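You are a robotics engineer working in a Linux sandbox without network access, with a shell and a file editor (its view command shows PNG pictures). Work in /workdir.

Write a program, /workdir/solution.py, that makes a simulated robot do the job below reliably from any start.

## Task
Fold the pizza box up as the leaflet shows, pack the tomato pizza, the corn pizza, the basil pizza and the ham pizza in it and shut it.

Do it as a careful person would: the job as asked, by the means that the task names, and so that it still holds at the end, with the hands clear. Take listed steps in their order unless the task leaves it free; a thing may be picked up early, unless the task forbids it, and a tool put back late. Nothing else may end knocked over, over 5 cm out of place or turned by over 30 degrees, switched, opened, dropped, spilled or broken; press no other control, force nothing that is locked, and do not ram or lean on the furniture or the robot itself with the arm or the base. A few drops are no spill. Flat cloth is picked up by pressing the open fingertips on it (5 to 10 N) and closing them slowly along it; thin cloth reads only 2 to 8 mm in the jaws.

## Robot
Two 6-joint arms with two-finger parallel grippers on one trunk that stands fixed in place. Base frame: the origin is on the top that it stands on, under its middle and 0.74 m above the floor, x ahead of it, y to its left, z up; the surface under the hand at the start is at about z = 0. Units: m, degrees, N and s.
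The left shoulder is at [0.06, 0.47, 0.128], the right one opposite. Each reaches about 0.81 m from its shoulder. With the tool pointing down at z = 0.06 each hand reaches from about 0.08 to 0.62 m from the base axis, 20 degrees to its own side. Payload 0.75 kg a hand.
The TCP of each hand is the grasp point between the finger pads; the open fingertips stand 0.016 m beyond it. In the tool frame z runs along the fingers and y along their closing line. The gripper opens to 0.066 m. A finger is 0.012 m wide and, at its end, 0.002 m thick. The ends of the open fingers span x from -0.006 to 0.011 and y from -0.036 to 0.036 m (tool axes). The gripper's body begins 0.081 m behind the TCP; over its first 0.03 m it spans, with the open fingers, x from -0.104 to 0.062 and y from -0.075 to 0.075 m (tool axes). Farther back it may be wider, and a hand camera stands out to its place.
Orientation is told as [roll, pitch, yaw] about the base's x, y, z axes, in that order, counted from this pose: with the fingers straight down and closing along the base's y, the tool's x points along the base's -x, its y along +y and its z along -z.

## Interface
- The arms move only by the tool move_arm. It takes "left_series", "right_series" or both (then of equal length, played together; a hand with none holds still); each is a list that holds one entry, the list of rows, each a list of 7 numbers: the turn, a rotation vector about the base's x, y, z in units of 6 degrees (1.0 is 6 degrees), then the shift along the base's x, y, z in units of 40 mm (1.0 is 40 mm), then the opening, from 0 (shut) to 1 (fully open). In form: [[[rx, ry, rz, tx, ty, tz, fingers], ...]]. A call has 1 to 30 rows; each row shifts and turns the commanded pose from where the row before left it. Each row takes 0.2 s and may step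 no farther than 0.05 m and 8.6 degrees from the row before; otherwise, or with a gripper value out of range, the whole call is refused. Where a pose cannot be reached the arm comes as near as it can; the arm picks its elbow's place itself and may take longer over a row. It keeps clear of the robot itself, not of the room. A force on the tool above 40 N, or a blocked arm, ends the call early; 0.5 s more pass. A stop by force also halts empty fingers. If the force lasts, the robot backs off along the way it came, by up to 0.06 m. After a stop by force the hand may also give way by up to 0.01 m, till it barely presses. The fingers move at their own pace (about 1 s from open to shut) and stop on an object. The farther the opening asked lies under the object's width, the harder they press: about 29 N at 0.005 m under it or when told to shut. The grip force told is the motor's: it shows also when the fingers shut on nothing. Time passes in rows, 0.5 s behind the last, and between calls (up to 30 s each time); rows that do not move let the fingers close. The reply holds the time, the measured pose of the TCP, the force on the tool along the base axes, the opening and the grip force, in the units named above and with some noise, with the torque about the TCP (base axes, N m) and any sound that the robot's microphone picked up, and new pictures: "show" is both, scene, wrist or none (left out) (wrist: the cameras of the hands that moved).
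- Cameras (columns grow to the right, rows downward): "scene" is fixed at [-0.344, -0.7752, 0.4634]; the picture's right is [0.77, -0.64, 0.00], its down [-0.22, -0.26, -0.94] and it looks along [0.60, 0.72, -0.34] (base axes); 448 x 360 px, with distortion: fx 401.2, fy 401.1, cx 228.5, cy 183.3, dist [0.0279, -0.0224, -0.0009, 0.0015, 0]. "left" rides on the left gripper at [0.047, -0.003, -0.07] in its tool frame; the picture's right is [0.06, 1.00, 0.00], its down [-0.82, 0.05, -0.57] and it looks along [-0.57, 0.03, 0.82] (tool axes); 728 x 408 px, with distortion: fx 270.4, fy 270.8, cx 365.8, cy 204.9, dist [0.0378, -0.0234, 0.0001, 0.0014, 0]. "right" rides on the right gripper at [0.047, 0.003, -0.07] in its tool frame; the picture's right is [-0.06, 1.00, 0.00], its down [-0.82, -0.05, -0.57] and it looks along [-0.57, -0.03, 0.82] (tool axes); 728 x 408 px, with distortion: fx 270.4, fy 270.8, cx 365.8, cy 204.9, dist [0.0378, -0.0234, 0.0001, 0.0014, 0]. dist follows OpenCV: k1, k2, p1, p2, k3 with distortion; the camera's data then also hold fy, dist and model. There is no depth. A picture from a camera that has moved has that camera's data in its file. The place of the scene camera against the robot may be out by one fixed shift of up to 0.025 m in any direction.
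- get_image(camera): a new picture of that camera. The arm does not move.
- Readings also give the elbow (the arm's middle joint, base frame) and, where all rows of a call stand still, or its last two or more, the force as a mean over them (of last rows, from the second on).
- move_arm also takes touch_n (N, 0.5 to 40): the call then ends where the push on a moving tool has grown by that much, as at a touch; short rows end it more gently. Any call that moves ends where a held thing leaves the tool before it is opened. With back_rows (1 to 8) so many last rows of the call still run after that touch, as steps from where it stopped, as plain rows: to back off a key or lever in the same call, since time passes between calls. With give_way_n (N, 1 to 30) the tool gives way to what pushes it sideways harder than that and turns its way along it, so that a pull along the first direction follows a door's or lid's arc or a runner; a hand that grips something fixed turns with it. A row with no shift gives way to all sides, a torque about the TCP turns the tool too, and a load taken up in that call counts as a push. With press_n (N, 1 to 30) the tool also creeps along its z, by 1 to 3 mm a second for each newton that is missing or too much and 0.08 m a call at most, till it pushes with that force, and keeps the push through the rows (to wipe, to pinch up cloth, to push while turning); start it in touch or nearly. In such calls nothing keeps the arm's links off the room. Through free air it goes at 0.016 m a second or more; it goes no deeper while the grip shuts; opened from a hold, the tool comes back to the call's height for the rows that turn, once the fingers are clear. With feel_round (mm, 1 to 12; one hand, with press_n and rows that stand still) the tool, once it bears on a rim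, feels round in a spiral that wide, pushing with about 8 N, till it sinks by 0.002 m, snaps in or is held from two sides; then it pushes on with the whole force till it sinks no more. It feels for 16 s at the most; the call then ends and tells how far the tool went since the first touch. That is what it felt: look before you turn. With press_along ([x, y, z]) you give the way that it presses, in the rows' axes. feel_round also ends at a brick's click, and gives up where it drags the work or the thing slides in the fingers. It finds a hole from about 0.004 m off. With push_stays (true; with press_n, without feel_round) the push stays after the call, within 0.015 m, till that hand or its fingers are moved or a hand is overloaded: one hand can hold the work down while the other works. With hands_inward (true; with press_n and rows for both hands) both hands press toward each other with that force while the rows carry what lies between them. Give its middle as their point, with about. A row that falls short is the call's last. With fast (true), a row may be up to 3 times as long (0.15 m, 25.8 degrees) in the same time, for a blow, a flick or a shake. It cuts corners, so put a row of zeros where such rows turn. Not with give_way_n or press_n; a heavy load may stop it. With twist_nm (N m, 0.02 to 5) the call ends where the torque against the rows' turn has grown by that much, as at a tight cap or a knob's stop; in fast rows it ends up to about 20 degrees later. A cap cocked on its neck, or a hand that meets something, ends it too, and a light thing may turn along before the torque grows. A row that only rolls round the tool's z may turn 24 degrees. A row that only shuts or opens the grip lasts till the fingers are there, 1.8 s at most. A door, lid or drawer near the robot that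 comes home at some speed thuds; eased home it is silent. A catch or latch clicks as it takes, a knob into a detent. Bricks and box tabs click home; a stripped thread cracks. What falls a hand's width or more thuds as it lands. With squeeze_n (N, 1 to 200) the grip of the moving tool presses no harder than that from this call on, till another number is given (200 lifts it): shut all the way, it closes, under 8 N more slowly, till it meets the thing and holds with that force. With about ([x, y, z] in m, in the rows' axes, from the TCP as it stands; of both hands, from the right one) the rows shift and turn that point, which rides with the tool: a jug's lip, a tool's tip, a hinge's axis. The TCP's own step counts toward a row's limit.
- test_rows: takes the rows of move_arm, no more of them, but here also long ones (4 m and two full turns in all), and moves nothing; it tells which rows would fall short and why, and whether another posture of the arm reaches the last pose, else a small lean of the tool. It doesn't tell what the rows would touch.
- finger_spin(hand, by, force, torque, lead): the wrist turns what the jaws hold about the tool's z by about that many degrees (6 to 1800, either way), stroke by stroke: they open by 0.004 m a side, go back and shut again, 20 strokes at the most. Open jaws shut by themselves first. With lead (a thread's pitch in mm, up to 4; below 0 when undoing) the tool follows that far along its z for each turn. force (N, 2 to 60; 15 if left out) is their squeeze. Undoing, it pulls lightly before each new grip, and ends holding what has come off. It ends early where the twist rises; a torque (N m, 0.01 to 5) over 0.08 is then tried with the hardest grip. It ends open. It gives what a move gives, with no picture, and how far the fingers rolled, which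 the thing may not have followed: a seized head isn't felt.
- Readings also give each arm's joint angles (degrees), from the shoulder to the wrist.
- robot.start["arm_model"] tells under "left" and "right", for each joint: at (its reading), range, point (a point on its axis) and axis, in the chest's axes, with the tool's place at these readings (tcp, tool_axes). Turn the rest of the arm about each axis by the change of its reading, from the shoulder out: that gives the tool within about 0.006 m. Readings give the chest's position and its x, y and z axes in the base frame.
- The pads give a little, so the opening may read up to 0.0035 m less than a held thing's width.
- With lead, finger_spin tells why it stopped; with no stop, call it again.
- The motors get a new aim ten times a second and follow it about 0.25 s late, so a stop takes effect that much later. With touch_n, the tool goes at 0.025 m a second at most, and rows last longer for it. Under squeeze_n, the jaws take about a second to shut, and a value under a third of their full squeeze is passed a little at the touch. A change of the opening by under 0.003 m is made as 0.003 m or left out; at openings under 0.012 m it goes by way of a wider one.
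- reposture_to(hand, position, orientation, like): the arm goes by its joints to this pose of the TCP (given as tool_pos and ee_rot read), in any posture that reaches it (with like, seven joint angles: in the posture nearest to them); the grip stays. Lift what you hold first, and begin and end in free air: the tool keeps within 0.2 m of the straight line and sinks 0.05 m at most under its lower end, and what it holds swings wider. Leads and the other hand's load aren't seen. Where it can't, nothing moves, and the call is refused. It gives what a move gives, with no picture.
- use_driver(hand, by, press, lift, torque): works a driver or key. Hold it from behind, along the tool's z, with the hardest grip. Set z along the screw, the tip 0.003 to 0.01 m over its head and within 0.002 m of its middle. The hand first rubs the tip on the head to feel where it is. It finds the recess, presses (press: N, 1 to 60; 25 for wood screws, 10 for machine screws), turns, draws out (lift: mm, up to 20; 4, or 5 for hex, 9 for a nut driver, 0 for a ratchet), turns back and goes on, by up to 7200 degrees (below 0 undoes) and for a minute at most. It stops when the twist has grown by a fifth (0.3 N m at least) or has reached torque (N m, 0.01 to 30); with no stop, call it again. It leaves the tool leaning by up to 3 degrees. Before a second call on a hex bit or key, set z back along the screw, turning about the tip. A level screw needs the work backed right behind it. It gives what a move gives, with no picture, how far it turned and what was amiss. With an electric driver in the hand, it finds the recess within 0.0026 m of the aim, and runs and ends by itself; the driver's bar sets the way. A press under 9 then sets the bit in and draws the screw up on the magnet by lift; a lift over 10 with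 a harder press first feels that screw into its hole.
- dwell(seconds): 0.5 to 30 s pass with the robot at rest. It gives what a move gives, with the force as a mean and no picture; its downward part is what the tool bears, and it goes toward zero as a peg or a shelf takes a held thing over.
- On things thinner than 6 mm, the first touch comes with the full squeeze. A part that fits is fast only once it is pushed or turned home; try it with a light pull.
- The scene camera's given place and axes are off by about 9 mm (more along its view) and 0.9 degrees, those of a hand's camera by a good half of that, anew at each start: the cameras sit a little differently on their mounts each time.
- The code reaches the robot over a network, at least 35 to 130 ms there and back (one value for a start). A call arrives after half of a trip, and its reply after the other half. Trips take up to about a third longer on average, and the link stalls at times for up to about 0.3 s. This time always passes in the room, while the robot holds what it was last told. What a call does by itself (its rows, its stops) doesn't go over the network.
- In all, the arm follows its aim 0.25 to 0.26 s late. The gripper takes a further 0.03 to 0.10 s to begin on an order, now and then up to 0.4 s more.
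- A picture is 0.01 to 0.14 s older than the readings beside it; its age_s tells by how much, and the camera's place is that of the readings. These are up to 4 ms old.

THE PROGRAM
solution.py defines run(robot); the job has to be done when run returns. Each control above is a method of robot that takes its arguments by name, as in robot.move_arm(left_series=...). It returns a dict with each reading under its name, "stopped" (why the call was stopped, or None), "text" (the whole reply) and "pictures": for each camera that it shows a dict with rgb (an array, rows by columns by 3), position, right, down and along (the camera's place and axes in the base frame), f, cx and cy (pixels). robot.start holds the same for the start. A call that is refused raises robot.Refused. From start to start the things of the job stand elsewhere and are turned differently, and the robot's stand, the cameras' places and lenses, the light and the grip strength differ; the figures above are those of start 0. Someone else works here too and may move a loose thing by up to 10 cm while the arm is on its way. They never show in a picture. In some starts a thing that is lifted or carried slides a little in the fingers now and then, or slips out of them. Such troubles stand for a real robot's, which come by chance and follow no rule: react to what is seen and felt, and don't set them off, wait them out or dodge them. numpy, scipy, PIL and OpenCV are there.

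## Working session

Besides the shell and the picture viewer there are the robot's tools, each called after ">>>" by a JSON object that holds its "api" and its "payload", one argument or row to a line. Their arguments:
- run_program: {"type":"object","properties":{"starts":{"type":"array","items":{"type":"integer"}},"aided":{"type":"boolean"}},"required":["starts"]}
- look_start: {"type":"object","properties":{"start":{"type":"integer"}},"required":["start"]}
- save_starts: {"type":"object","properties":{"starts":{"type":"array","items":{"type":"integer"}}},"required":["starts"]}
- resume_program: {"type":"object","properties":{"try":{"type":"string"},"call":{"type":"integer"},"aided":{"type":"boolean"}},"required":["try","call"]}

Start 0 reads:
time: 0.0
left_tool_pos: [0.3963, 0.4696, 0.2764]
left_ee_rot: [0.1, 1.1, -0.4]
left_wrist_force: [-0.4, -0.5, 0.1]
left_moment: [-0.01, 0.04, -0.01]
left_gripper_width: 0.0661
left_finger_force: 0.1
left_joint angles: [0.1, -3.0, 0.0, 84.3, -0.1, 99.9, -0.4]
left_elbow: [0.104, 0.47, 0.4311]
right_tool_pos: [0.3397, -0.4582, 0.2837]
right_ee_rot: [-0.1, 0.9, 0.0]
right_wrist_force: [0.0, 0.4, 0.2]
right_moment: [0.0, -0.01, -0.02]
right_gripper_width: 0.0661
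right_finger_force: 0.0
right_joint angles: [2.4, -13.6, 0.0, 94.0, -0.1, 100.5, 2.4]
right_elbow: [0.0478, -0.471, 0.434]
chest position: [0.0002, -0.0001, 0.128]
chest axes: [[1.0, 0.0, 0.0], [0.0, 1.0, 0.0], [0.0, 0.0, 1.0]]
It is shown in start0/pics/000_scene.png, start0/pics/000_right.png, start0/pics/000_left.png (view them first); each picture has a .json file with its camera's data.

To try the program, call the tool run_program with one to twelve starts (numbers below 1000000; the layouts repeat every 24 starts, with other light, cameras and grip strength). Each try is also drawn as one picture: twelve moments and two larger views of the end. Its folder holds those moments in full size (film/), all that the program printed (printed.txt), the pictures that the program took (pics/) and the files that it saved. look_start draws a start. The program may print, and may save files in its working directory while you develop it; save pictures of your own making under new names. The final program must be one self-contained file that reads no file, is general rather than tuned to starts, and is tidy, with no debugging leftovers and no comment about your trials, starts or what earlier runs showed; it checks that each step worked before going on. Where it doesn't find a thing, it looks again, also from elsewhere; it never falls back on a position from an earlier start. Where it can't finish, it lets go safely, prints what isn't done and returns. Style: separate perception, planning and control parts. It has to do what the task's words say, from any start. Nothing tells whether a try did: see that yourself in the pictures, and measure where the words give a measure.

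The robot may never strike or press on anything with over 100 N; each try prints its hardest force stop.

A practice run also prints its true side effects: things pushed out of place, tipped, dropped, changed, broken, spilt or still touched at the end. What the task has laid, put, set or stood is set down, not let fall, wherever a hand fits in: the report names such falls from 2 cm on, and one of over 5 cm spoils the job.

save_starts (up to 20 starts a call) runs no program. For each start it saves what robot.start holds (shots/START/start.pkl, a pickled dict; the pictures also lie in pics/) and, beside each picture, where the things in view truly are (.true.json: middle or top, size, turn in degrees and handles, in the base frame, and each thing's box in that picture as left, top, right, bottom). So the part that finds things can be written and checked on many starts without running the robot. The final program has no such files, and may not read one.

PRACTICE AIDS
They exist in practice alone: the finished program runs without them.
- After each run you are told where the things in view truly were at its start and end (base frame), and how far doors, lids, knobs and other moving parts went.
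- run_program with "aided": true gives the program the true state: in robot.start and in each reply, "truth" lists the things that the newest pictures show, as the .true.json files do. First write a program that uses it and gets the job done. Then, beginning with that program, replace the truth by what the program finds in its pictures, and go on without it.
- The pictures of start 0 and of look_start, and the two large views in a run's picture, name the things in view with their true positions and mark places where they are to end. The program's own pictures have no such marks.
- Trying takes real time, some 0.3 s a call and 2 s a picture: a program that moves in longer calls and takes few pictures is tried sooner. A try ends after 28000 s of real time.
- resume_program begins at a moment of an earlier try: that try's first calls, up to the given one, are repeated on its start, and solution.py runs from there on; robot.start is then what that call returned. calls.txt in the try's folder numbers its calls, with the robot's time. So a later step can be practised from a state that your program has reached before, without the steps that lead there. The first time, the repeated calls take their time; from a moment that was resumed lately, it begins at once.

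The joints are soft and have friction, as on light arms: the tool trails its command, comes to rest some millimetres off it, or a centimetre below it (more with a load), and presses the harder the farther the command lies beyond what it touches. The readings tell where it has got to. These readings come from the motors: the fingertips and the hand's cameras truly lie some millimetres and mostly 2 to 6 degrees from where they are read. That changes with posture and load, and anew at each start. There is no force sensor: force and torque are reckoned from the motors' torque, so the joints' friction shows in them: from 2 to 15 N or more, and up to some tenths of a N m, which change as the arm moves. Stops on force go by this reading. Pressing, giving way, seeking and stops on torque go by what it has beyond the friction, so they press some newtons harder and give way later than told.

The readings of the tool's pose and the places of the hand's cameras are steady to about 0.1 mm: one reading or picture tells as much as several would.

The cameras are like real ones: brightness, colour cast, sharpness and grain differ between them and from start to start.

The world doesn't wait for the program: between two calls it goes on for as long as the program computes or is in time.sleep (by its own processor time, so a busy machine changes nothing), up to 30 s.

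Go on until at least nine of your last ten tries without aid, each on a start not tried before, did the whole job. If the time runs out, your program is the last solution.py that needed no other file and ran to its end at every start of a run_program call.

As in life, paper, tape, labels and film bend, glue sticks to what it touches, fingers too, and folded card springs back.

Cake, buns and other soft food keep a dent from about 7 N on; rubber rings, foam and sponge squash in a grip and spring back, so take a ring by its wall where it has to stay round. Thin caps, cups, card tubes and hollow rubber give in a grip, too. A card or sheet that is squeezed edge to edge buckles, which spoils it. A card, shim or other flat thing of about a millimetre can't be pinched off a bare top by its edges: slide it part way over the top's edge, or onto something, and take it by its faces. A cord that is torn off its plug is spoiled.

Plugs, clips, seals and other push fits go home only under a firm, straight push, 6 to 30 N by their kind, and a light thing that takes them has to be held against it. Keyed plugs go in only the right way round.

```bash
cd /workdir; ls -laR . | head -50; cat start0/pics/*.json; nproc; free -g; python3 -V
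```

```text
.:
total 16
drwxr-xr-x  4 agent agent 4096 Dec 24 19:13 .
drwxr-xr-x 22 root  root  4096 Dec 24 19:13 ..
drwxr-xr-x  2 agent agent 4096 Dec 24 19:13 pics
drwxr-xr-x  3 agent agent 4096 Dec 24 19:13 start0

./pics:
total 8
drwxr-xr-x 2 agent agent 4096 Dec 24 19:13 .
drwxr-xr-x 4 agent agent 4096 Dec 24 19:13 ..

./start0:
total 12
drwxr-xr-x 3 agent agent 4096 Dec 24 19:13 .
drwxr-xr-x 4 agent agent 4096 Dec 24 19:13 ..
drwxr-xr-x 2 agent agent 4096 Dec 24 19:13 pics

./start0/pics:
total 896
drwxr-xr-x 2 agent agent   4096 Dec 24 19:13 .
drwxr-xr-x 3 agent agent   4096 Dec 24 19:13 ..
-rw-r--r-- 1 agent agent    275 Jan  1  1970 000_left.json
-rw-r--r-- 1 agent agent 332087 Jan  1  1970 000_left.png
-rw-r--r-- 1 agent agent    277 Jan  1  1970 000_right.json
-rw-r--r-- 1 agent agent 332348 Jan  1  1970 000_right.png
-rw-r--r-- 1 agent agent    278 Jan  1  1970 000_scene.json
-rw-r--r-- 1 agent agent 222107 Jan  1  1970 000_scene.png
{"position": [0.3494, 0.4684, 0.3483], "right": [-0.0534, 0.9985, 0.0041], "down": [0.8277, 0.042, 0.5596], "along": [0.5586, 0.0332, -0.8287], "f": 270.4, "cx": 365.8, "cy": 204.9, "fy": 270.8, "dist": [0.0378, -0.0234, 0.0001, 0.0014, 0], "model": "radial", "age_s": 0.083}{"position": [0.2943, -0.4561, 0.355], "right": [0.0587, 0.9983, -0.0019], "down": [0.8257, -0.0475, 0.5621], "along": [0.5611, -0.0346, -0.8271], "f": 270.4, "cx": 365.8, "cy": 204.9, "fy": 270.8, "dist": [0.0378, -0.0234, 0.0001, 0.0014, 0], "model": "radial", "age_s": 0.08}{"position": [-0.344, -0.7752, 0.4634], "right": [0.7686, -0.6397, 0.0], "down": [-0.2158, -0.2594, -0.9413], "along": [0.6022, 0.7236, -0.3374], "f": 401.2, "cx": 228.5, "cy": 183.3, "fy": 401.1, "dist": [0.0279, -0.0224, -0.0009, 0.0015, 0], "model": "radial", "age_s": 0.096}2
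               total        used        free      shared  buff/cache   available
Mem:               3           0           3           0           0           3
Swap:              0           0           0
Python 3.13.15
```

View /workdir/start0/pics/000_scene.png

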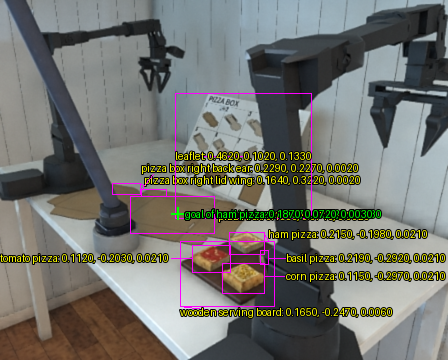

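View /workdir/start0/pics/000_right.png

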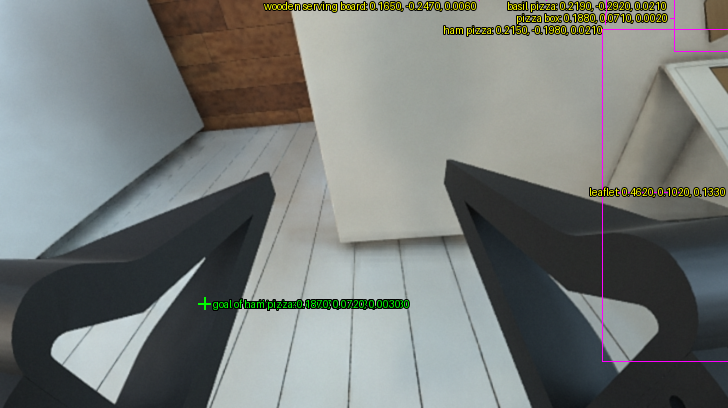

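View /workdir/start0/pics/000_left.png

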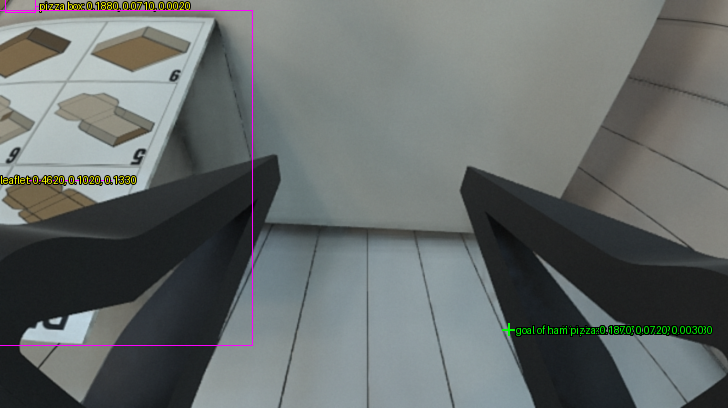

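>>> {"api": "save_starts", "payload": {
  "starts": [0,1,2,3,4,5,6,7,8,9,10,11]
}}

```text
shots/0: start.pkl, pics/000_scene.true.json, pics/000_right.true.json, pics/000_left.true.json
shots/1: start.pkl, pics/000_scene.true.json, pics/000_right.true.json, pics/000_left.true.json
shots/2: start.pkl, pics/000_scene.true.json, pics/000_right.true.json, pics/000_left.true.json
shots/3: start.pkl, pics/000_scene.true.json, pics/000_right.true.json, pics/000_left.true.json
shots/4: start.pkl, pics/000_scene.true.json, pics/000_right.true.json, pics/000_left.true.json
shots/5: start.pkl, pics/000_scene.true.json, pics/000_right.true.json, pics/000_left.true.json
shots/6: start.pkl, pics/000_scene.true.json, pics/000_right.true.json, pics/000_left.true.json
shots/7: start.pkl, pics/000_scene.true.json, pics/000_right.true.json, pics/000_left.true.json
shots/8: start.pkl, pics/000_scene.true.json, pics/000_right.true.json, pics/000_left.true.json
shots/9: start.pkl, pics/000_scene.true.json, pics/000_right.true.json, pics/000_left.true.json
shots/10: start.pkl, pics/000_scene.true.json, pics/000_right.true.json, pics/000_left.true.json
shots/11: start.pkl, pics/000_scene.true.json, pics/000_right.true.json, pics/000_left.true.json
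```

>>> {"api": "look_start", "payload": {
  "start": 1
}}

```text
time: 0.0
left_tool_pos: [0.3202, 0.4708, 0.2414]
left_ee_rot: [0.1, 0.9, -0.1]
left_wrist_force: [-0.6, 0.7, 0.3]
left_moment: [-0.02, 0.0, 0.01]
left_gripper_width: 0.066
left_finger_force: 0.1
left_joint angles: [0.0, -18.0, 0.0, 106.2, -0.1, 92.8, -0.2]
left_elbow: [0.0239, 0.4701, 0.432]
right_tool_pos: [0.3947, -0.4694, 0.2019]
right_ee_rot: [0.1, 1.1, 0.2]
right_wrist_force: [0.2, -0.3, 1.1]
right_moment: [-0.01, 0.0, -0.02]
right_gripper_width: 0.066
right_finger_force: 0.0
right_joint angles: [0.1, -3.7, 0.0, 99.4, 0.1, 85.5, -0.2]
right_elbow: [0.1, -0.4701, 0.4311]
chest position: [-0.0001, 0.0001, 0.1281]
chest axes: [[1.0, 0.0, 0.0], [0.0, 1.0, 0.0], [0.0, 0.0, 1.0]]
pictures: runs/002_start1/pics/000_scene.png, runs/002_start1/pics/000_right.png, runs/002_start1/pics/000_left.png
```

```bash
cd /workdir; cat shots/0/pics/000_scene.true.json; echo; python3 -c "
import pickle
d=pickle.load(open('shots/0/start.pkl','rb'))
for k,v in d.items():
    if k=='pictures':
        for c,p in v.items(): print(c,{a:(b if a!='rgb' else b.shape) for a,b in p.items()})
    else: print(k,repr(v))
"; pip list 2>/dev/null
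```

```text
{"time_s": 0.0, "things": [{"name": "pizza box", "centre": [0.188, 0.071, 0.002], "size": [0.173, 0.183, 0.003], "yaw": 29.0, "tilt": 0, "foot_top_z": [0.0, 0.003], "box": [130, 196, 214, 233]}, {"name": "tomato pizza", "centre": [0.112, -0.203, 0.021], "size": [0.056, 0.056, 0.017], "yaw": -85.0, "tilt": 0, "foot_top_z": [0.012, 0.029], "box": [192, 245, 230, 272]}, {"name": "pizza box inside", "top": [0.187, 0.072, 0.003], "size": [0.146, 0.146], "yaw": 29.0}, {"name": "corn pizza", "centre": [0.115, -0.297, 0.021], "size": [0.056, 0.056, 0.017], "yaw": -2.0, "tilt": 0, "foot_top_z": [0.012, 0.029], "box": [222, 263, 264, 293]}, {"name": "basil pizza", "centre": [0.219, -0.292, 0.021], "size": [0.056, 0.056, 0.017], "yaw": 94.0, "tilt": 0, "foot_top_z": [0.012, 0.029], "box": [260, 250, 268, 264]}, {"name": "ham pizza", "centre": [0.215, -0.198, 0.021], "size": [0.056, 0.056, 0.017], "yaw": 179.0, "tilt": 0, "foot_top_z": [0.012, 0.029], "box": [229, 232, 264, 254]}, {"name": "pizza box right lid wing", "centre": [0.164, 0.322, 0.002], "handles": [[0.171, 0.339, 0.002]], "moves": "turns", "axis": [0.49, -0.87, 0.0], "pivot": [0.148, 0.31, 0.002], "now": 0.0, "shut_open": [90.0, 0.0], "box": [112, 183, 140, 194]}, {"name": "wooden serving board", "centre": [0.165, -0.247, 0.006], "size": [0.18, 0.2, 0.012], "yaw": -88.0, "tilt": 0, "foot_top_z": [0.0, 0.012], "box": [180, 241, 274, 306]}, {"name": "pizza box right back ear", "centre": [0.229, 0.227, 0.002], "handles": [[0.215, 0.243, 0.002]], "moves": "turns", "axis": [0.87, 0.49, 0.0], "pivot": [0.243, 0.202, 0.002], "now": 0.0, "shut_open": [90.0, 0.0], "box": [141, 189, 166, 196]}, {"name": "leaflet", "centre": [0.462, 0.102, 0.133], "size": [0.42, 0.193, 0.265], "yaw": -88.0, "tilt": 0, "foot_top_z": [0.0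, 0.265], "box": [175, 93, 311, 218]}]}
stopped None
text 'time: 0.0\nleft_tool_pos: [0.3963, 0.4696, 0.2764]\nleft_ee_rot: [0.1, 1.1, -0.4]\nleft_wrist_force: [-0.4, -0.5, 0.1]\nleft_moment: [-0.01, 0.04, -0.01]\nleft_gripper_width: 0.0661\nleft_finger_force: 0.1\nleft_joint angles: [0.1, -3.0, 0.0, 84.3, -0.1, 99.9, -0.4]\nleft_elbow: [0.104, 0.47, 0.4311]\nright_tool_pos: [0.3397, -0.4582, 0.2837]\nright_ee_rot: [-0.1, 0.9, 0.0]\nright_wrist_force: [0.0, 0.4, 0.2]\nright_moment: [0.0, -0.01, -0.02]\nright_gripper_width: 0.0661\nright_finger_force: 0.0\nright_joint angles: [2.4, -13.6, 0.0, 94.0, -0.1, 100.5, 2.4]\nright_elbow: [0.0478, -0.471, 0.434]\nchest position: [0.0002, -0.0001, 0.128]\nchest axes: [[1.0, 0.0, 0.0], [0.0, 1.0, 0.0], [0.0, 0.0, 1.0]]'
time 0.0
left_tool_pos [0.3963, 0.4696, 0.2764]
left_ee_rot [0.1, 1.1, -0.4]
left_wrist_force [-0.4, -0.5, 0.1]
left_moment [-0.01, 0.04, -0.01]
left_gripper_width 0.0661
left_finger_force 0.1
left_joint angles [0.1, -3.0, 0.0, 84.3, -0.1, 99.9, -0.4]
left_elbow [0.104, 0.47, 0.4311]
right_tool_pos [0.3397, -0.4582, 0.2837]
right_ee_rot [-0.1, 0.9, 0.0]
right_wrist_force [0.0, 0.4, 0.2]
right_moment [0.0, -0.01, -0.02]
right_gripper_width 0.0661
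right_finger_force 0.0
right_joint angles [2.4, -13.6, 0.0, 94.0, -0.1, 100.5, 2.4]
right_elbow [0.0478, -0.471, 0.434]
chest position [0.0002, -0.0001, 0.128]
chest axes [[1.0, 0.0, 0.0], [0.0, 1.0, 0.0], [0.0, 0.0, 1.0]]
scene {'position': array([-0.344 , -0.7752,  0.4634]), 'right': array([ 0.7686, -0.6397,  0.    ]), 'down': array([-0.2158, -0.2594, -0.9413]), 'along': array([ 0.6022,  0.7236, -0.3374]), 'f': 401.2, 'cx': 228.5, 'cy': 183.3, 'fy': 401.1, 'dist': array([ 0.0279, -0.0224, -0.0009,  0.0015,  0.    ]), 'model': 'radial', 'age_s': 0.096, 'rgb': (360, 448, 3)}
right {'position': array([ 0.2943, -0.4561,  0.355 ]), 'right': array([ 0.0587,  0.9983, -0.0019]), 'down': array([ 0.8257, -0.0475,  0.5621]), 'along': array([ 0.5611, -0.0346, -0.8271]), 'f': 270.4, 'cx': 365.8, 'cy': 204.9, 'fy': 270.8, 'dist': array([ 0.0378, -0.0234,  0.0001,  0.0014,  0.    ]), 'model': 'radial', 'age_s': 0.08, 'rgb': (408, 728, 3)}
left {'position': array([0.3494, 0.4684, 0.3483]), 'right': array([-0.0534,  0.9985,  0.0041]), 'down': array([0.8277, 0.042 , 0.5596]), 'along': array([ 0.5586,  0.0332, -0.8287]), 'f': 270.4, 'cx': 365.8, 'cy': 204.9, 'fy': 270.8, 'dist': array([ 0.0378, -0.0234,  0.0001,  0.0014,  0.    ]), 'model': 'radial', 'age_s': 0.083, 'rgb': (408, 728, 3)}
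arm_model {'left': {'at': [0.14, -3.03, 0.0, 84.34, -0.13, 99.86, -0.35], 'range': [[-175.0, 175.0], [-104.0, 70.0], [0.0, 0.0], [2.0, 178.0], [-175.0, 175.0], [-105.0, 126.0], [-175.0, 175.0]], 'point': [[0.06, 0.47, -0.048], [0.06, 0.47, 0.0], [0.06, 0.47, 0.0], [0.1036, 0.4699, 0.3028], [0.3013, 0.4694, 0.333], [0.4001, 0.4692, 0.3481], [0.398, 0.4694, 0.2434]], 'axis': [[0.0, 0.0, -1.0], [0.0024, 1.0, 0.0], [0.0, 0.0, 0.0], [0.0024, 1.0, 0.0], [-0.9885, 0.0024, -0.1512], [0.0021, 1.0, 0.0023], [0.0203, -0.0024, 0.9998]], 'slides': [False, False, False, False, False, False, False], 'tcp': [0.3962, 0.4696, 0.1484], 'tool_axes': [[-0.9998, 0.0074, 0.0195], [0.0075, 1.0, 0.0022], [-0.0195, 0.0024, -0.9998]]}, 'right': {'at': [2.43, -13.56, 0.0, 93.99, -0.06, 100.55, 2.37], 'range': [[-175.0, 175.0], [-104.0, 70.0], [0.0, 0.0], [2.0, 178.0], [-175.0, 175.0], [-105.0, 126.0], [-175.0, 175.0]], 'point': [[0.06, -0.47, -0.048], [0.06, -0.47, 0.0], [0.06, -0.47, 0.0], [0.0475, -0.4705, 0.3056], [0.2446, -0.4622, 0.3389], [0.3431, -0.458, 0.3555], [0.3413, -0.4582, 0.2508]], 'axis': [[0.0, 0.0, 1.0], [-0.0424, 0.9991, 0.0], [0.0, 0.0, 0.0], [-0.0424, 0.9991, 0.0], [0.9852, 0.0419, 0.1663], [-0.0423, 0.9991, -0.001], [-0.0169, -0.0017, -0.9999]], 'slides': [False, False, False, False, False, False, False], 'tcp': [0.3398, -0.4583, 0.1558], 'tool_axes': [[-0.9999, 0.0, 0.0162], [-0.0001, 1.0, -0.0017], [-0.0162, -0.0017, -0.9999]]}}
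```

View /workdir/runs/002_start1/pics/000_scene.png

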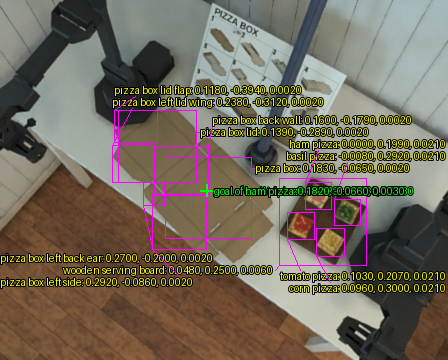

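>>> {"api": "save_starts", "payload": {
  "starts": [12,13,14,15,16,17,18,19,20,21,22,23]
}}

```text
shots/12: start.pkl, pics/000_scene.true.json, pics/000_right.true.json, pics/000_left.true.json
shots/13: start.pkl, pics/000_scene.true.json, pics/000_right.true.json, pics/000_left.true.json
shots/14: start.pkl, pics/000_scene.true.json, pics/000_right.true.json, pics/000_left.true.json
shots/15: start.pkl, pics/000_scene.true.json, pics/000_right.true.json, pics/000_left.true.json
shots/16: start.pkl, pics/000_scene.true.json, pics/000_right.true.json, pics/000_left.true.json
shots/17: start.pkl, pics/000_scene.true.json, pics/000_right.true.json, pics/000_left.true.json
shots/18: start.pkl, pics/000_scene.true.json, pics/000_right.true.json, pics/000_left.true.json
shots/19: start.pkl, pics/000_scene.true.json, pics/000_right.true.json, pics/000_left.true.json
shots/20: start.pkl, pics/000_scene.true.json, pics/000_right.true.json, pics/000_left.true.json
shots/21: start.pkl, pics/000_scene.true.json, pics/000_right.true.json, pics/000_left.true.json
shots/22: start.pkl, pics/000_scene.true.json, pics/000_right.true.json, pics/000_left.true.json
shots/23: start.pkl, pics/000_scene.true.json, pics/000_right.true.json, pics/000_left.true.json
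```

```bash
cd /workdir; mkdir -p tmp; cat > tmp/survey.py <<'E'
import pickle, json, numpy as np, cv2, glob
ims=[]
for s in range(24):
    d=pickle.load(open(f'shots/{s}/start.pkl','rb'))
    things={}
    for c in ['scene','left','right']:
        for t in json.load(open(f'shots/{s}/pics/000_{c}.true.json'))['things']:
            things[t['name']]=t
    def g(n):
        t=things.get(n)
        if not t: return None
        return (t['centre'][:2],t.get('yaw'))
    lid=things.get('pizza box lid'); 
    print(s,'box',g('pizza box'),things['pizza box']['size'],'board',g('wooden serving board'),'leaf',g('leaflet'),'lid',g('pizza box lid'),'cam',d['scene']['position'],d['scene']['f'], d['left']['f'])
    im=d['scene']['rgb'].copy(); cv2.putText(im,str(s),(5,25),0,0.9,(255,255,0),2); ims.append(im)
for k in range(2):
    rows=[np.hstack(ims[k*12+i*4:k*12+i*4+4]) for i in range(3)]
    cv2.imwrite(f'tmp/scenes{k}.png',np.vstack(rows)[...,::-1])
E
python3 tmp/survey.py; cat shots/1/pics/000_scene.true.json
```

```text
{"time_s": 0.0, "things": [{"name": "pizza box", "centre": [0.183, -0.065, 0.002], "size": [0.173, 0.183, 0.003], "yaw": 169.0, "tilt": 0, "foot_top_z": [0.0, 0.003], "box": [165, 157, 251, 238]}, {"name": "tomato pizza", "centre": [0.103, 0.207, 0.021], "size": [0.056, 0.056, 0.017], "yaw": 97.0, "tilt": 0, "foot_top_z": [0.012, 0.029], "box": [287, 212, 314, 239]}, {"name": "pizza box inside", "top": [0.182, -0.066, 0.003], "size": [0.146, 0.146], "yaw": 169.0}, {"name": "corn pizza", "centre": [0.096, 0.3, 0.021], "size": [0.056, 0.056, 0.017], "yaw": -180.0, "tilt": 0, "foot_top_z": [0.012, 0.029], "box": [316, 228, 344, 256]}, {"name": "basil pizza", "centre": [-0.008, 0.292, 0.021], "size": [0.056, 0.056, 0.017], "yaw": -84.0, "tilt": 0, "foot_top_z": [0.012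, 0.029], "box": [334, 199, 360, 225]}, {"name": "ham pizza", "centre": [0.0, 0.199, 0.021], "size": [0.056, 0.056, 0.017], "yaw": 1.0, "tilt": 0, "foot_top_z": [0.012, 0.029], "box": [305, 182, 331, 209]}, {"name": "pizza box left lid wing", "centre": [0.238, -0.312, 0.002], "handles": [[0.25, -0.326, 0.002]], "moves": "turns", "axis": [-0.19, -0.98, 0.0], "pivot": [0.219, -0.305, 0.002], "now": 0.0, "shut_open": [90.0, 0.0], "box": [112, 145, 153, 182]}, {"name": "pizza box lid flap", "centre": [0.118, -0.394, 0.002], "handles": [[0.116, -0.407, 0.002]], "moves": "turns", "axis": [-0.98, 0.19, 0.0], "pivot": [0.122, -0.374, 0.002], "now": 0.0, "shut_open": [90.0, 0.0], "box": [114, 110, 157, 142]}, {"name": "pizza box left back ear", "centre": [0.27, -0.2, 0.002], "handles": [[0.256, -0.219, 0.002]], "moves": "turns", "axis": [-0.98, 0.19, 0.0], "pivot": [0.276, -0.173, 0.002], "now": 0.0, "shut_open": [90.0, 0.0], "box": [143, 182, 164, 205]}, {"name": "pizza box lid", "centre": [0.139, -0.289, 0.002], "moves": "turns", "axis": [-0.98, 0.19, 0.0], "pivot": [0.155, -0.204, 0.002], "now": 0.0, "shut_open": [90.0, 0.0], "box": [118, 110, 196, 182]}, {"name": "wooden serving board", "centre": [0.048, 0.25, 0.006], "size": [0.18, 0.2, 0.012], "yaw": 94.0, "tilt": 0, "foot_top_z": [0.0, 0.012], "box": [279, 178, 366, 265]}, {"name": "pizza box back wall", "centre": [0.16, -0.179, 0.002], "moves": "turns", "axis": [-0.98, 0.19, 0.0], "pivot": [0.165, -0.155, 0.002], "now": -0.0, "shut_open": [90.0, 0.0], "box": [154, 146, 208, 194]}, {"name": "pizza box left side", "centre": [0.292, -0.086, 0.002], "moves": "turns", "axis": [-0.19, -0.98, 0.0], "pivot": [0.267, -0.081, 0.002], "now": 0.0, "shut_open": [90.0, 0.0], "box": [152, 195, 206, 249]}]}Traceback (most recent call last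):
  File "/workdir/tmp/survey.py", line 14, in <module>
    print(s,'box',g('pizza box'),things['pizza box']['size'],'board',g('wooden serving board'),'leaf',g('leaflet'),'lid',g('pizza box lid'),'cam',d['scene']['position'],d['scene']['f'], d['left']['f'])
                                                                                                                                                  ~^^^^^^^^^
KeyError: 'scene'
```

```bash
cd /workdir; sed -i "s/d\['scene'\]/d['pictures']['scene']/g; s/d\['left'\]/d['pictures']['left']/g" tmp/survey.py; python3 tmp/survey.py
```

```text
0 box ([0.188, 0.071], 29.0) [0.173, 0.183, 0.003] board ([0.165, -0.247], -88.0) leaf ([0.462, 0.102], -88.0) lid None cam [-0.344  -0.7752  0.4634] 401.2 270.4
1 box ([0.183, -0.065], 169.0) [0.173, 0.183, 0.003] board ([0.048, 0.25], 94.0) leaf None lid ([0.139, -0.289], None) cam [0.5083 0.2636 1.3869] 483.7 270.4
2 box ([0.205, -0.076], -174.0) [0.173, 0.183, 0.003] board ([0.067, 0.224], 117.0) leaf None lid ([0.229, -0.303], None) cam [ 0.8386 -0.6386  0.3001] 458.2 270.4
3 box ([0.203, 0.104], 10.0) [0.173, 0.183, 0.003] board ([0.194, -0.215], -88.0) leaf ([0.474, 0.061], -84.0) lid None cam [-0.3542 -0.6368  0.4209] 483.7 270.4
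4 box ([0.194, 0.102], -3.0) [0.173, 0.183, 0.003] board ([0.171, -0.239], -83.0) leaf None lid ([0.204, 0.33], None) cam [-0.5162 -0.5756  0.3191] 450.4 270.4
5 box ([0.181, 0.065], -3.0) [0.173, 0.183, 0.003] board None leaf ([0.444, 0.071], -86.0) lid None cam [-0.3854 -0.798   0.3914] 434.8 270.4
6 box ([0.182, -0.094], 151.0) [0.173, 0.183, 0.003] board ([0.086, 0.242], 125.0) leaf None lid ([0.072, -0.295], None) cam [0.3311 0.8095 0.4893] 483.7 270.4
7 box ([0.174, 0.129], 6.0) [0.173, 0.183, 0.003] board ([0.195, -0.245], -79.0) leaf ([0.466, 0.115], -80.0) lid None cam [-0.4762  0.6731  0.4421] 483.7 270.4
8 box ([0.188, -0.023], -176.0) [0.173, 0.183, 0.003] board None leaf None lid None cam [ 0.9146 -0.4523  0.4002] 385.8 270.4
9 box ([0.211, 0.094], 5.0) [0.173, 0.183, 0.003] board ([0.176, -0.247], -94.0) leaf ([0.453, 0.115], -86.0) lid ([0.193, 0.322], None) cam [-0.2961 -0.7453  0.3841] 483.7 270.4
10 box ([0.209, -0.129], 164.0) [0.173, 0.183, 0.003] board ([0.219, 0.24], 69.0) leaf None lid ([0.145, -0.348], None) cam [0.7842 0.6526 0.436 ] 461.9 270.4
11 box ([0.158, -0.061], -180.0) [0.173, 0.183, 0.003] board ([0.164, 0.257], 95.0) leaf None lid None cam [0.7718 0.5597 0.4269] 483.7 270.4
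12 box ([0.195, -0.087], 160.0) [0.173, 0.183, 0.003] board ([0.147, 0.264], 82.0) leaf None lid ([0.116, -0.301], None) cam [0.8078 0.6456 0.3433] 405.2 270.4
13 box ([0.181, -0.107], -174.0) [0.173, 0.183, 0.003] board ([0.136, 0.246], 108.0) leaf None lid ([0.205, -0.334], None) cam [0.8499 0.5852 0.4168] 372.3 270.4
14 box ([0.166, 0.123], -1.0) [0.173, 0.183, 0.003] board ([0.129, -0.243], -97.0) leaf ([0.489, 0.089], -89.0) lid ([0.168, 0.351], None) cam [-0.3459 -0.6616  0.5145] 483.7 270.4
15 box ([0.21, 0.125], 0.0) [0.173, 0.183, 0.003] board ([0.206, -0.231], -79.0) leaf ([0.472, 0.074], -88.0) lid None cam [-0.31   -0.6848  0.3444] 447.9 270.4
16 box ([0.173, 0.124], -19.0) [0.173, 0.183, 0.003] board ([0.132, -0.238], -75.0) leaf ([0.445, 0.125], -102.0) lid ([0.248, 0.34], None) cam [-0.7552 -0.7508  0.6303] 483.7 270.4
17 box ([0.158, 0.129], -9.0) [0.173, 0.183, 0.003] board ([0.214, -0.243], -66.0) leaf ([0.436, 0.24], -92.0) lid None cam [-0.648  -1.2806  0.8355] 483.7 270.4
18 box ([0.179, 0.073], 9.0) [0.173, 0.183, 0.003] board ([0.088, -0.259], -64.0) leaf ([0.485, 0.183], -87.0) lid ([0.141, 0.298], None) cam [-0.5072 -1.1001  0.5655] 483.7 270.4
19 box ([0.186, -0.108], -177.0) [0.173, 0.183, 0.003] board None leaf None lid None cam [0.6339 1.0387 0.4669] 483.7 270.4
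20 box ([0.255, -0.041], -172.0) [0.173, 0.183, 0.003] board None leaf None lid None cam [0.5181 0.7885 0.3389] 456.6 270.4
21 box ([0.191, -0.072], -171.0) [0.173, 0.183, 0.003] board None leaf None lid ([0.226, -0.298], None) cam [0.6847 1.1081 0.5934] 483.7 270.4
22 box ([0.197, -0.107], 177.0) [0.173, 0.183, 0.003] board ([0.17, 0.235], 93.0) leaf None lid ([0.186, -0.335], None) cam [1.3829 2.2153 1.2332] 483.7 270.4
23 box ([0.16, -0.071], -179.0) [0.173, 0.183, 0.003] board ([0.124, 0.255], 120.0) leaf None lid ([0.163, -0.299], None) cam [0.6966 0.6163 0.4134] 483.7 270.4
```

View /workdir/tmp/scenes0.png

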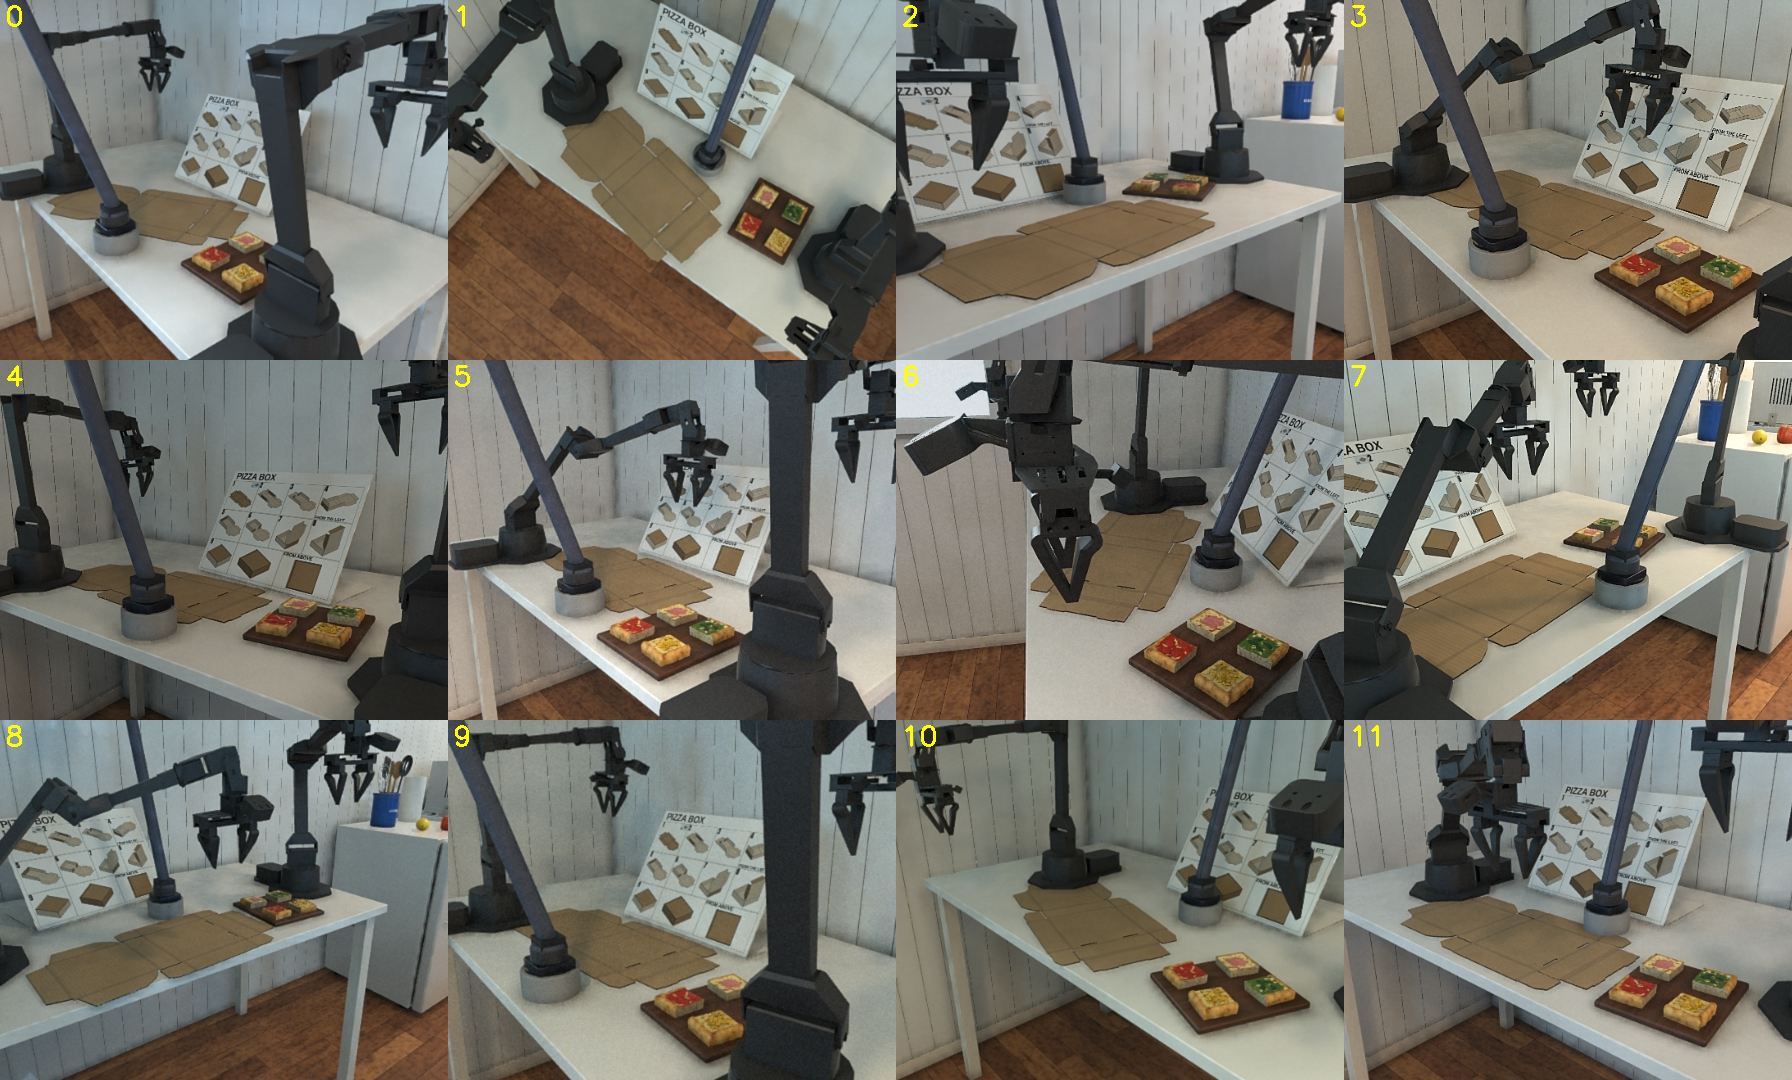

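View /workdir/tmp/scenes1.png

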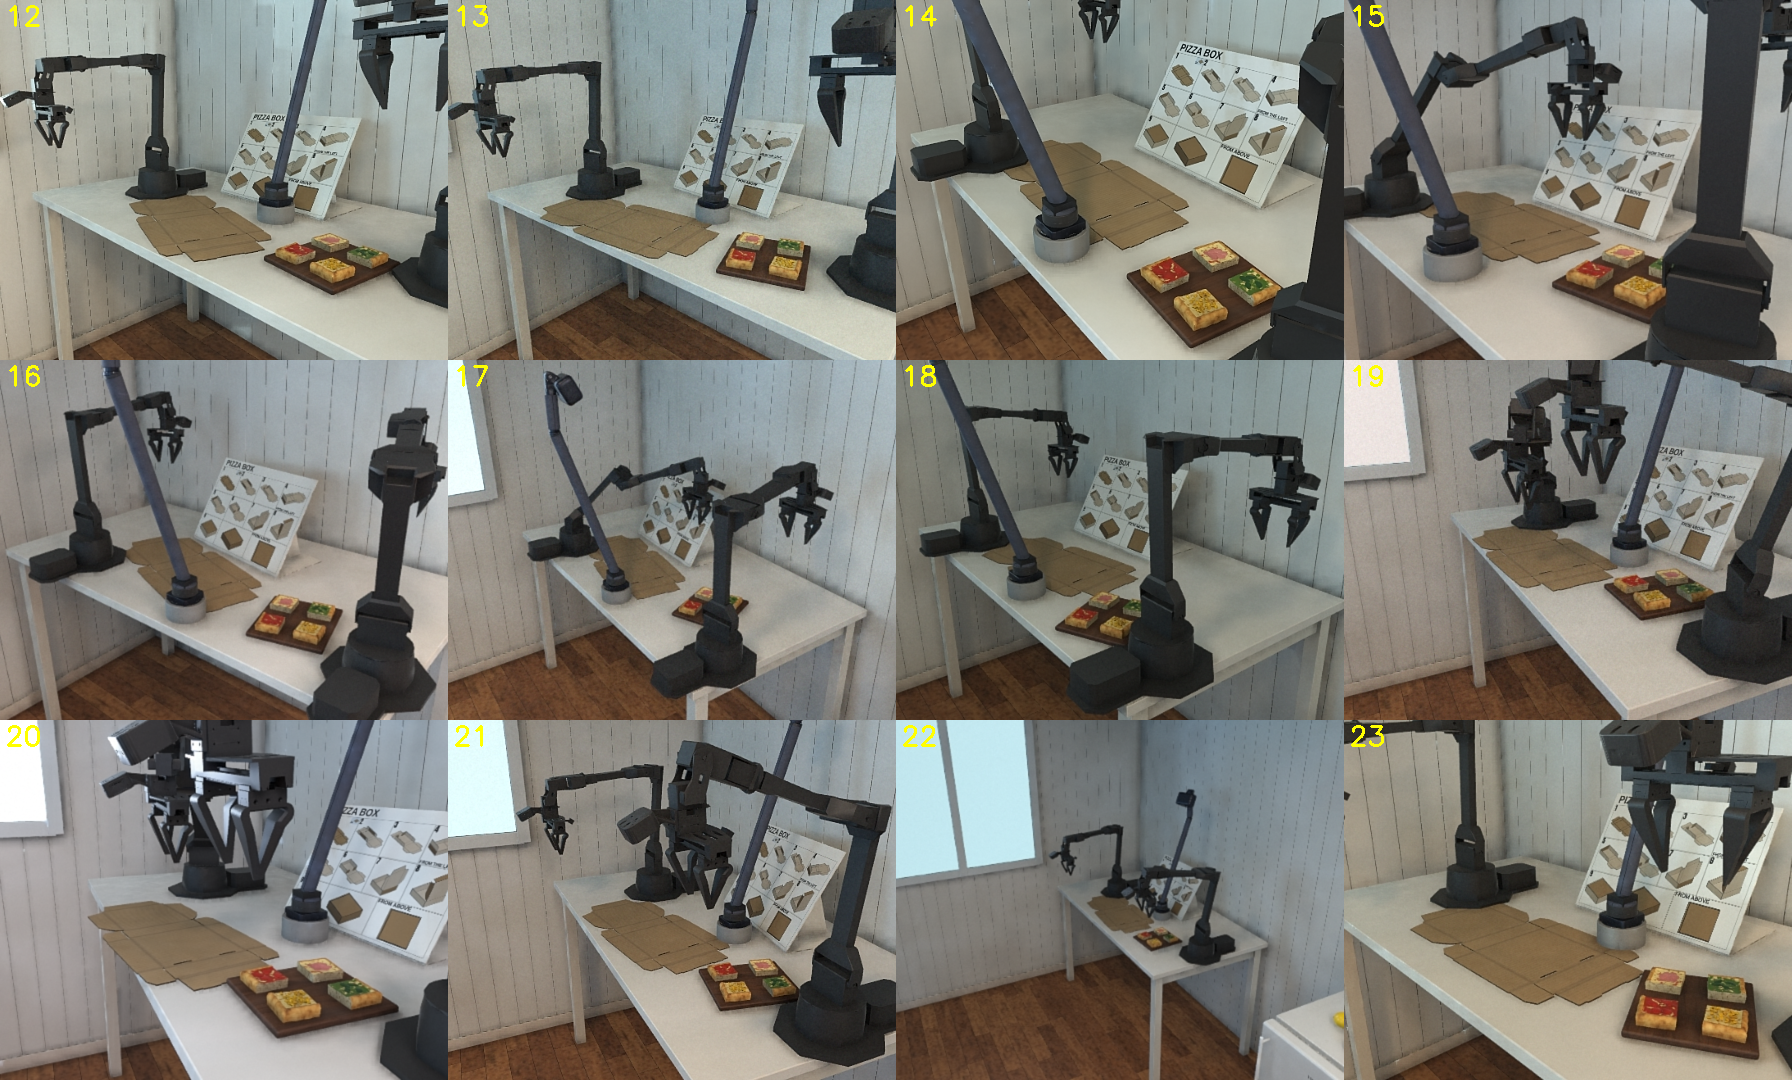

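```bash
cd /workdir; cat > lib0.py <<'E'
import numpy as np, cv2, pickle
from scipy.spatial.transform import Rotation as Rot, Slerp
R0=np.diag([-1.,1,-1])
def rpy(r,p,y): return Rot.from_euler('xyz',[r,p,y],degrees=True).as_matrix()@R0
def to_rpy(R): return Rot.from_matrix(R@R0.T).as_euler('xyz',degrees=True)
class Bot:
    def __init__(s,robot):
        s.r=robot; s.last=robot.start; s.cmd={}; s.grip={}
        for h in ('left','right'):
            s.cmd[h]=s.pose(h); s.grip[h]=min(1,s.last[h+'_gripper_width']/0.066)
    def pose(s,h): return np.array(s.last[h+'_tool_pos']),rpy(*s.last[h+'_ee_rot'])
    def rows(s,h,p,R,g,step=0.04,deg=8,n=None):
        p0,Ra=s.cmd[h]; rv=Rot.from_matrix(R@Ra.T).as_rotvec(degrees=True); d=np.array(p)-p0
        n=n or max(1,int(np.ceil(max(np.linalg.norm(d)/step,np.linalg.norm(rv)/deg))))
        return [[*map(float,rv/n/6),*map(float,d/n/0.04),float(g)]]*n
    def go(s,h,p=None,R=None,g=None,step=0.04,deg=8,**kw):
        p=s.cmd[h][0] if p is None else np.array(p,float); R=s.cmd[h][1] if R is None else R
        g=s.grip[h] if g is None else g
        rows=s.rows(h,p,R,g,step,deg)
        while rows:
            k=dict(kw)
            if len(rows)>30: k.pop('show',None)
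            s.last=s.r.move_arm(**{h+'_series':[rows[:30]]},**k); rows=rows[30:]
        s.cmd[h]=(p,R); s.grip[h]=g
        q,Q=s.pose(h)
        print(h,'cmd',p.round(4),to_rpy(R).round(1),'err',((q-p)*1000).round(1),Rot.from_matrix(Q@R.T).as_rotvec(degrees=True).round(1),'F',s.last[h+'_wrist_force'],'w',s.last[h+'_gripper_width'],s.last['stopped'])
        return s.last
E
cat > main.py <<'E'
def run(robot):
    b=Bot(robot)
    print(robot.start.get('truth'))
    out=[]
    def snap(h):
        r=robot.get_image(camera=h); out.append(r); return r
    b.go('left',[0.22,0.30,0.30],rpy(0,0,0))
    r=snap('left'); print(r['text']); print(r.keys())
    b.go('left',[0.25,0.10,0.28],rpy(0,-20,0)); snap('left')
    b.go('left',[0.36,0.20,0.27],rpy(0,-20,0)); snap('left')
    b.go('left',[0.36,0.10,0.27],rpy(0,-20,0)); snap('left')
    b.go('left',[0.36,0.0,0.27],rpy(0,-20,0)); snap('left')
    b.go('left',[0.33,0.0,0.19],rpy(0,-20,0)); snap('left')
    b.go('left',[0.33,0.1,0.19],rpy(0,-20,0)); snap('left')
    b.go('left',[0.33,0.2,0.19],rpy(0,-20,0)); snap('left')
    b.go('left',[0.25,0.15,0.25],rpy(0,20,0)); snap('left')
    b.go('left',[0.25,0.05,0.15],rpy(0,20,0)); r=snap('left')
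    r=b.go('left',[0.25,0.25,0.15],rpy(0,20,0),show='both'); out.append(r)
    print(r['text'])
    pickle.dump(out,open('out.pkl','wb'))
E
cat lib0.py main.py > solution.py
```

```text
(no output)
```

>>> {"api": "run_program", "payload": {
  "starts": [0],
  "aided": true
}}

```text
start 0: the program ran to its end; ended at 16 s after 21 calls; force stops 0; side effects: none; picture: runs/004_start0/film.png
truly, at the start (base frame, m): pizza box middle [0.188, 0.071, 0.002], turned 29.0 degrees; tomato pizza middle [0.112, -0.203, 0.021], turned -85.0 degrees; pizza box inside top [0.187, 0.072, 0.003], turned 29.0 degrees; corn pizza middle [0.115, -0.297, 0.021], turned -2.0 degrees; basil pizza middle [0.219, -0.292, 0.021], turned 94.0 degrees; ham pizza middle [0.215, -0.198, 0.021], turned 179.0 degrees; pizza box right lid wing middle [0.164, 0.322, 0.002], turned to 0.0 degrees (shut 90.0, open 0.0); wooden serving board middle [0.165, -0.247, 0.006], turned -88.0 degrees; pizza box right back ear middle [0.229, 0.227, 0.002], turned to 0.0 degrees (shut 90.0, open 0.0); leaflet middle [0.462, 0.102, 0.133], turned -88.0 degrees
truly, at the end (base frame, m): pizza box middle [0.188, 0.071, 0.002], turned 29.0 degrees; tomato pizza middle [0.112, -0.203, 0.021], turned -85.0 degrees; pizza box inside top [0.187, 0.072, 0.003], turned 29.0 degrees; corn pizza middle [0.115, -0.297, 0.021], turned -2.0 degrees; basil pizza middle [0.219, -0.292, 0.021], turned 94.0 degrees; ham pizza middle [0.215, -0.198, 0.021], turned 179.0 degrees; pizza box right back ear middle [0.229, 0.227, 0.002], turned to 0.0 degrees (shut 90.0, open 0.0); pizza box right lid wing middle [0.164, 0.322, 0.002], turned to 0.0 degrees (shut 90.0, open 0.0); pizza box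 right side middle [0.285, 0.125, 0.002], turned to 0.0 degrees (shut 90.0, open 0.0); pizza box back wall middle [0.131, 0.173, 0.002], turned to -0.0 degrees (shut 90.0, open 0.0); pizza box lid middle [0.077, 0.27, 0.002], turned to 0.0 degrees (shut 90.0, open 0.0); leaflet middle [0.462, 0.102, 0.133], turned -88.0 degrees; pizza box lid flap middle [0.025, 0.364, 0.002], turned to 0.0 degrees (shut 90.0, open 0.0); pizza box left lid wing middle [-0.014, 0.224, 0.002], turned to 0.0 degrees (shut 90.0, open 0.0); pizza box right front ear middle [0.342, 0.022, 0.002], turned to -0.0 degrees (shut 90.0, open 0.0); pizza box left side middle [0.09, 0.016, 0.002], turned to 0.0 degrees (shut 90.0, open 0.0)
truly, parts that move: pizza box right lid wing turns from 90 (shut) to 0 (open) degrees: 0 at the start, 0 to 0 on the way, 0 at the end; pizza box right back ear turns from 90 (shut) to 0 (open) degrees: 0 at the start, 0 to 0 on the way, 0 at the end; pizza box lid turns from 90 (shut) to 0 (open) degrees: 0 at the start, 0 to 0 on the way, 0 at the end; pizza box back wall turns from 90 (shut) to 0 (open) degrees: -0 at the start, -0 to -0 on the way, -0 at the end; pizza box right side turns from 90 (shut) to 0 (open) degrees: 0 at the start, 0 to 0 on the way, 0 at the end; pizza box lid flap turns from 90 (shut) to 0 (open) degrees: 0 at the start, 0 to 0 on the way, 0 at the end; pizza box left lid wing turns from 90 (shut) to 0 (open) degrees: 0 at the start, 0 to 0 on the way, 0 at the end; pizza box right front ear turns from 90 (shut) to 0 (open) degrees: -0 at the start, -0 to -0 on the way, -0 at the end
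8, 0.2, 0.012], 'yaw': -88.0, 'tilt': 0, 'foot_top_z': [0.0, 0.012]}, {'name': 'pizza box right back ear', 'centre': [0.229, 0.227, 0.002], 'handles': [[0.215, 0.243, 0.002]], 'moves': 'turns', 'axis': [0.87, 0.49, 0.0], 'pivot': [0.243, 0.202, 0.002], 'now': 0.0, 'shut_open': [90.0, 0.0]}, {'name': 'leaflet', 'centre': [0.462, 0.102, 0.133], 'size': [0.42, 0.193, 0.265], 'yaw': -88.0, 'tilt': 0, 'foot_top_z': [0.0, 0.265]}]
left cmd [0.22 0.3  0.3 ] [0. 0. 0.] err [ 0.7 -1.3  1.6] [ 0.9 -0.1 -0.1] F [0.5, -0.5, -0.4] w 0.0661 None
taken
dict_keys(['stopped', 'text', 'taken', 'truth', 'pictures'])
left cmd [0.25 0.1  0.28] [  0. -20.   0.] err [-3.4  2.7 -1. ] [ 1.5 -0.  -0.5] F [0.0, 2.5, -1.4] w 0.0661 None
left cmd [0.36 0.2  0.27] [  0. -20.   0.] err [ 1.6 -0.9 -3.3] [ 1.4 -0.   0.5] F [2.1, -2.3, 1.0] w 0.0661 None
left cmd [0.36 0.1  0.27] [  0. -20.   0.] err [-2.   2.8 -3.4] [ 1.2 -0.  -0.3] F [-0.6, 1.8, -0.6] w 0.0661 None
left cmd [0.36 0.   0.27] [  0. -20.   0.] err [-0.6 18.3 -3.8] [ 1.2 -0.2  0.2] F [-0.7, 1.6, -0.1] w 0.0661 None
left cmd [0.33 0.   0.19] [  0. -20.   0.] err [ -1.7  18.4 -12.6] [2.3 0.2 0. ] F [2.1, -3.9, 1.1] w 0.0661 None
left cmd [0.33 0.1  0.19] [  0. -20.   0.] err [-2.4 16.  -6.8] [ 1.6 -0.1  0.4] F [1.2, -2.0, 0.6] w 0.0661 None
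left cmd [0.33 0.2  0.19] [  0. -20.   0.] err [-1.4 15.4 -2.2] [ 1.2 -0.2  0.3] F [0.8, -2.1, 0.2] w 0.0661 None
left cmd [0.25 0.15 0.25] [ 0. 20.  0.] err [-4.  20.1 -1.4] [ 0.8 -0.8 -0.6] F [-2.0, 2.8, -0.9] w 0.0661 None
left cmd [0.25 0.05 0.15] [ 0. 20.  0.] err [-3.5 26.  -1.2] [ 1.3 -0.4 -0.3] F [-1.5, 2.6, -1.1] w 0.0661 None
left cmd [0.25 0.25 0.15] [ 0. 20.  0.] err [-3.9 17.6  0.7] [ 0.8 -0.1  0.1] F [1.0, -2.3, -0.4] w 0.0661 None
time: 16.0
left_tool_pos: [0.2461, 0.2676, 0.1507]
left_ee_rot: [0.8, 19.9, 0.4]
left_wrist_force: [1.0, -2.3, -0.4]
left_moment: [-0.04, 0.0, 0.0]
left_gripper_width: 0.0661
left_finger_force: 0.1
left_joint angles: [38.8, -3.5, 0.0, 111.5, 11.8, 88.2, 37.0]
left_elbow: [0.0921, 0.4439, 0.431]
right_tool_pos: [0.3392, -0.4583, 0.2843]
right_ee_rot: [-0.1, 1.1, 0.0]
right_wrist_force: [0.0, 0.2, -0.8]
right_moment: [-0.02, -0.03, 0.02]
right_gripper_width: 0.0661
right_finger_force: 0.1
right_joint angles: [2.4, -13.5, 0.0, 93.9, 0.0, 100.8, 2.4]
right_elbow: [0.0478, -0.471, 0.434]
left joints allow a turn about the tool's z of: [210.0, -130.0]
chest position: [0.0002, -0.0001, 0.128]
chest axes: [[1.0, 0.0, 0.0], [0.0, 1.0, 0.0], [0.0, 0.0, 1.0]]
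```

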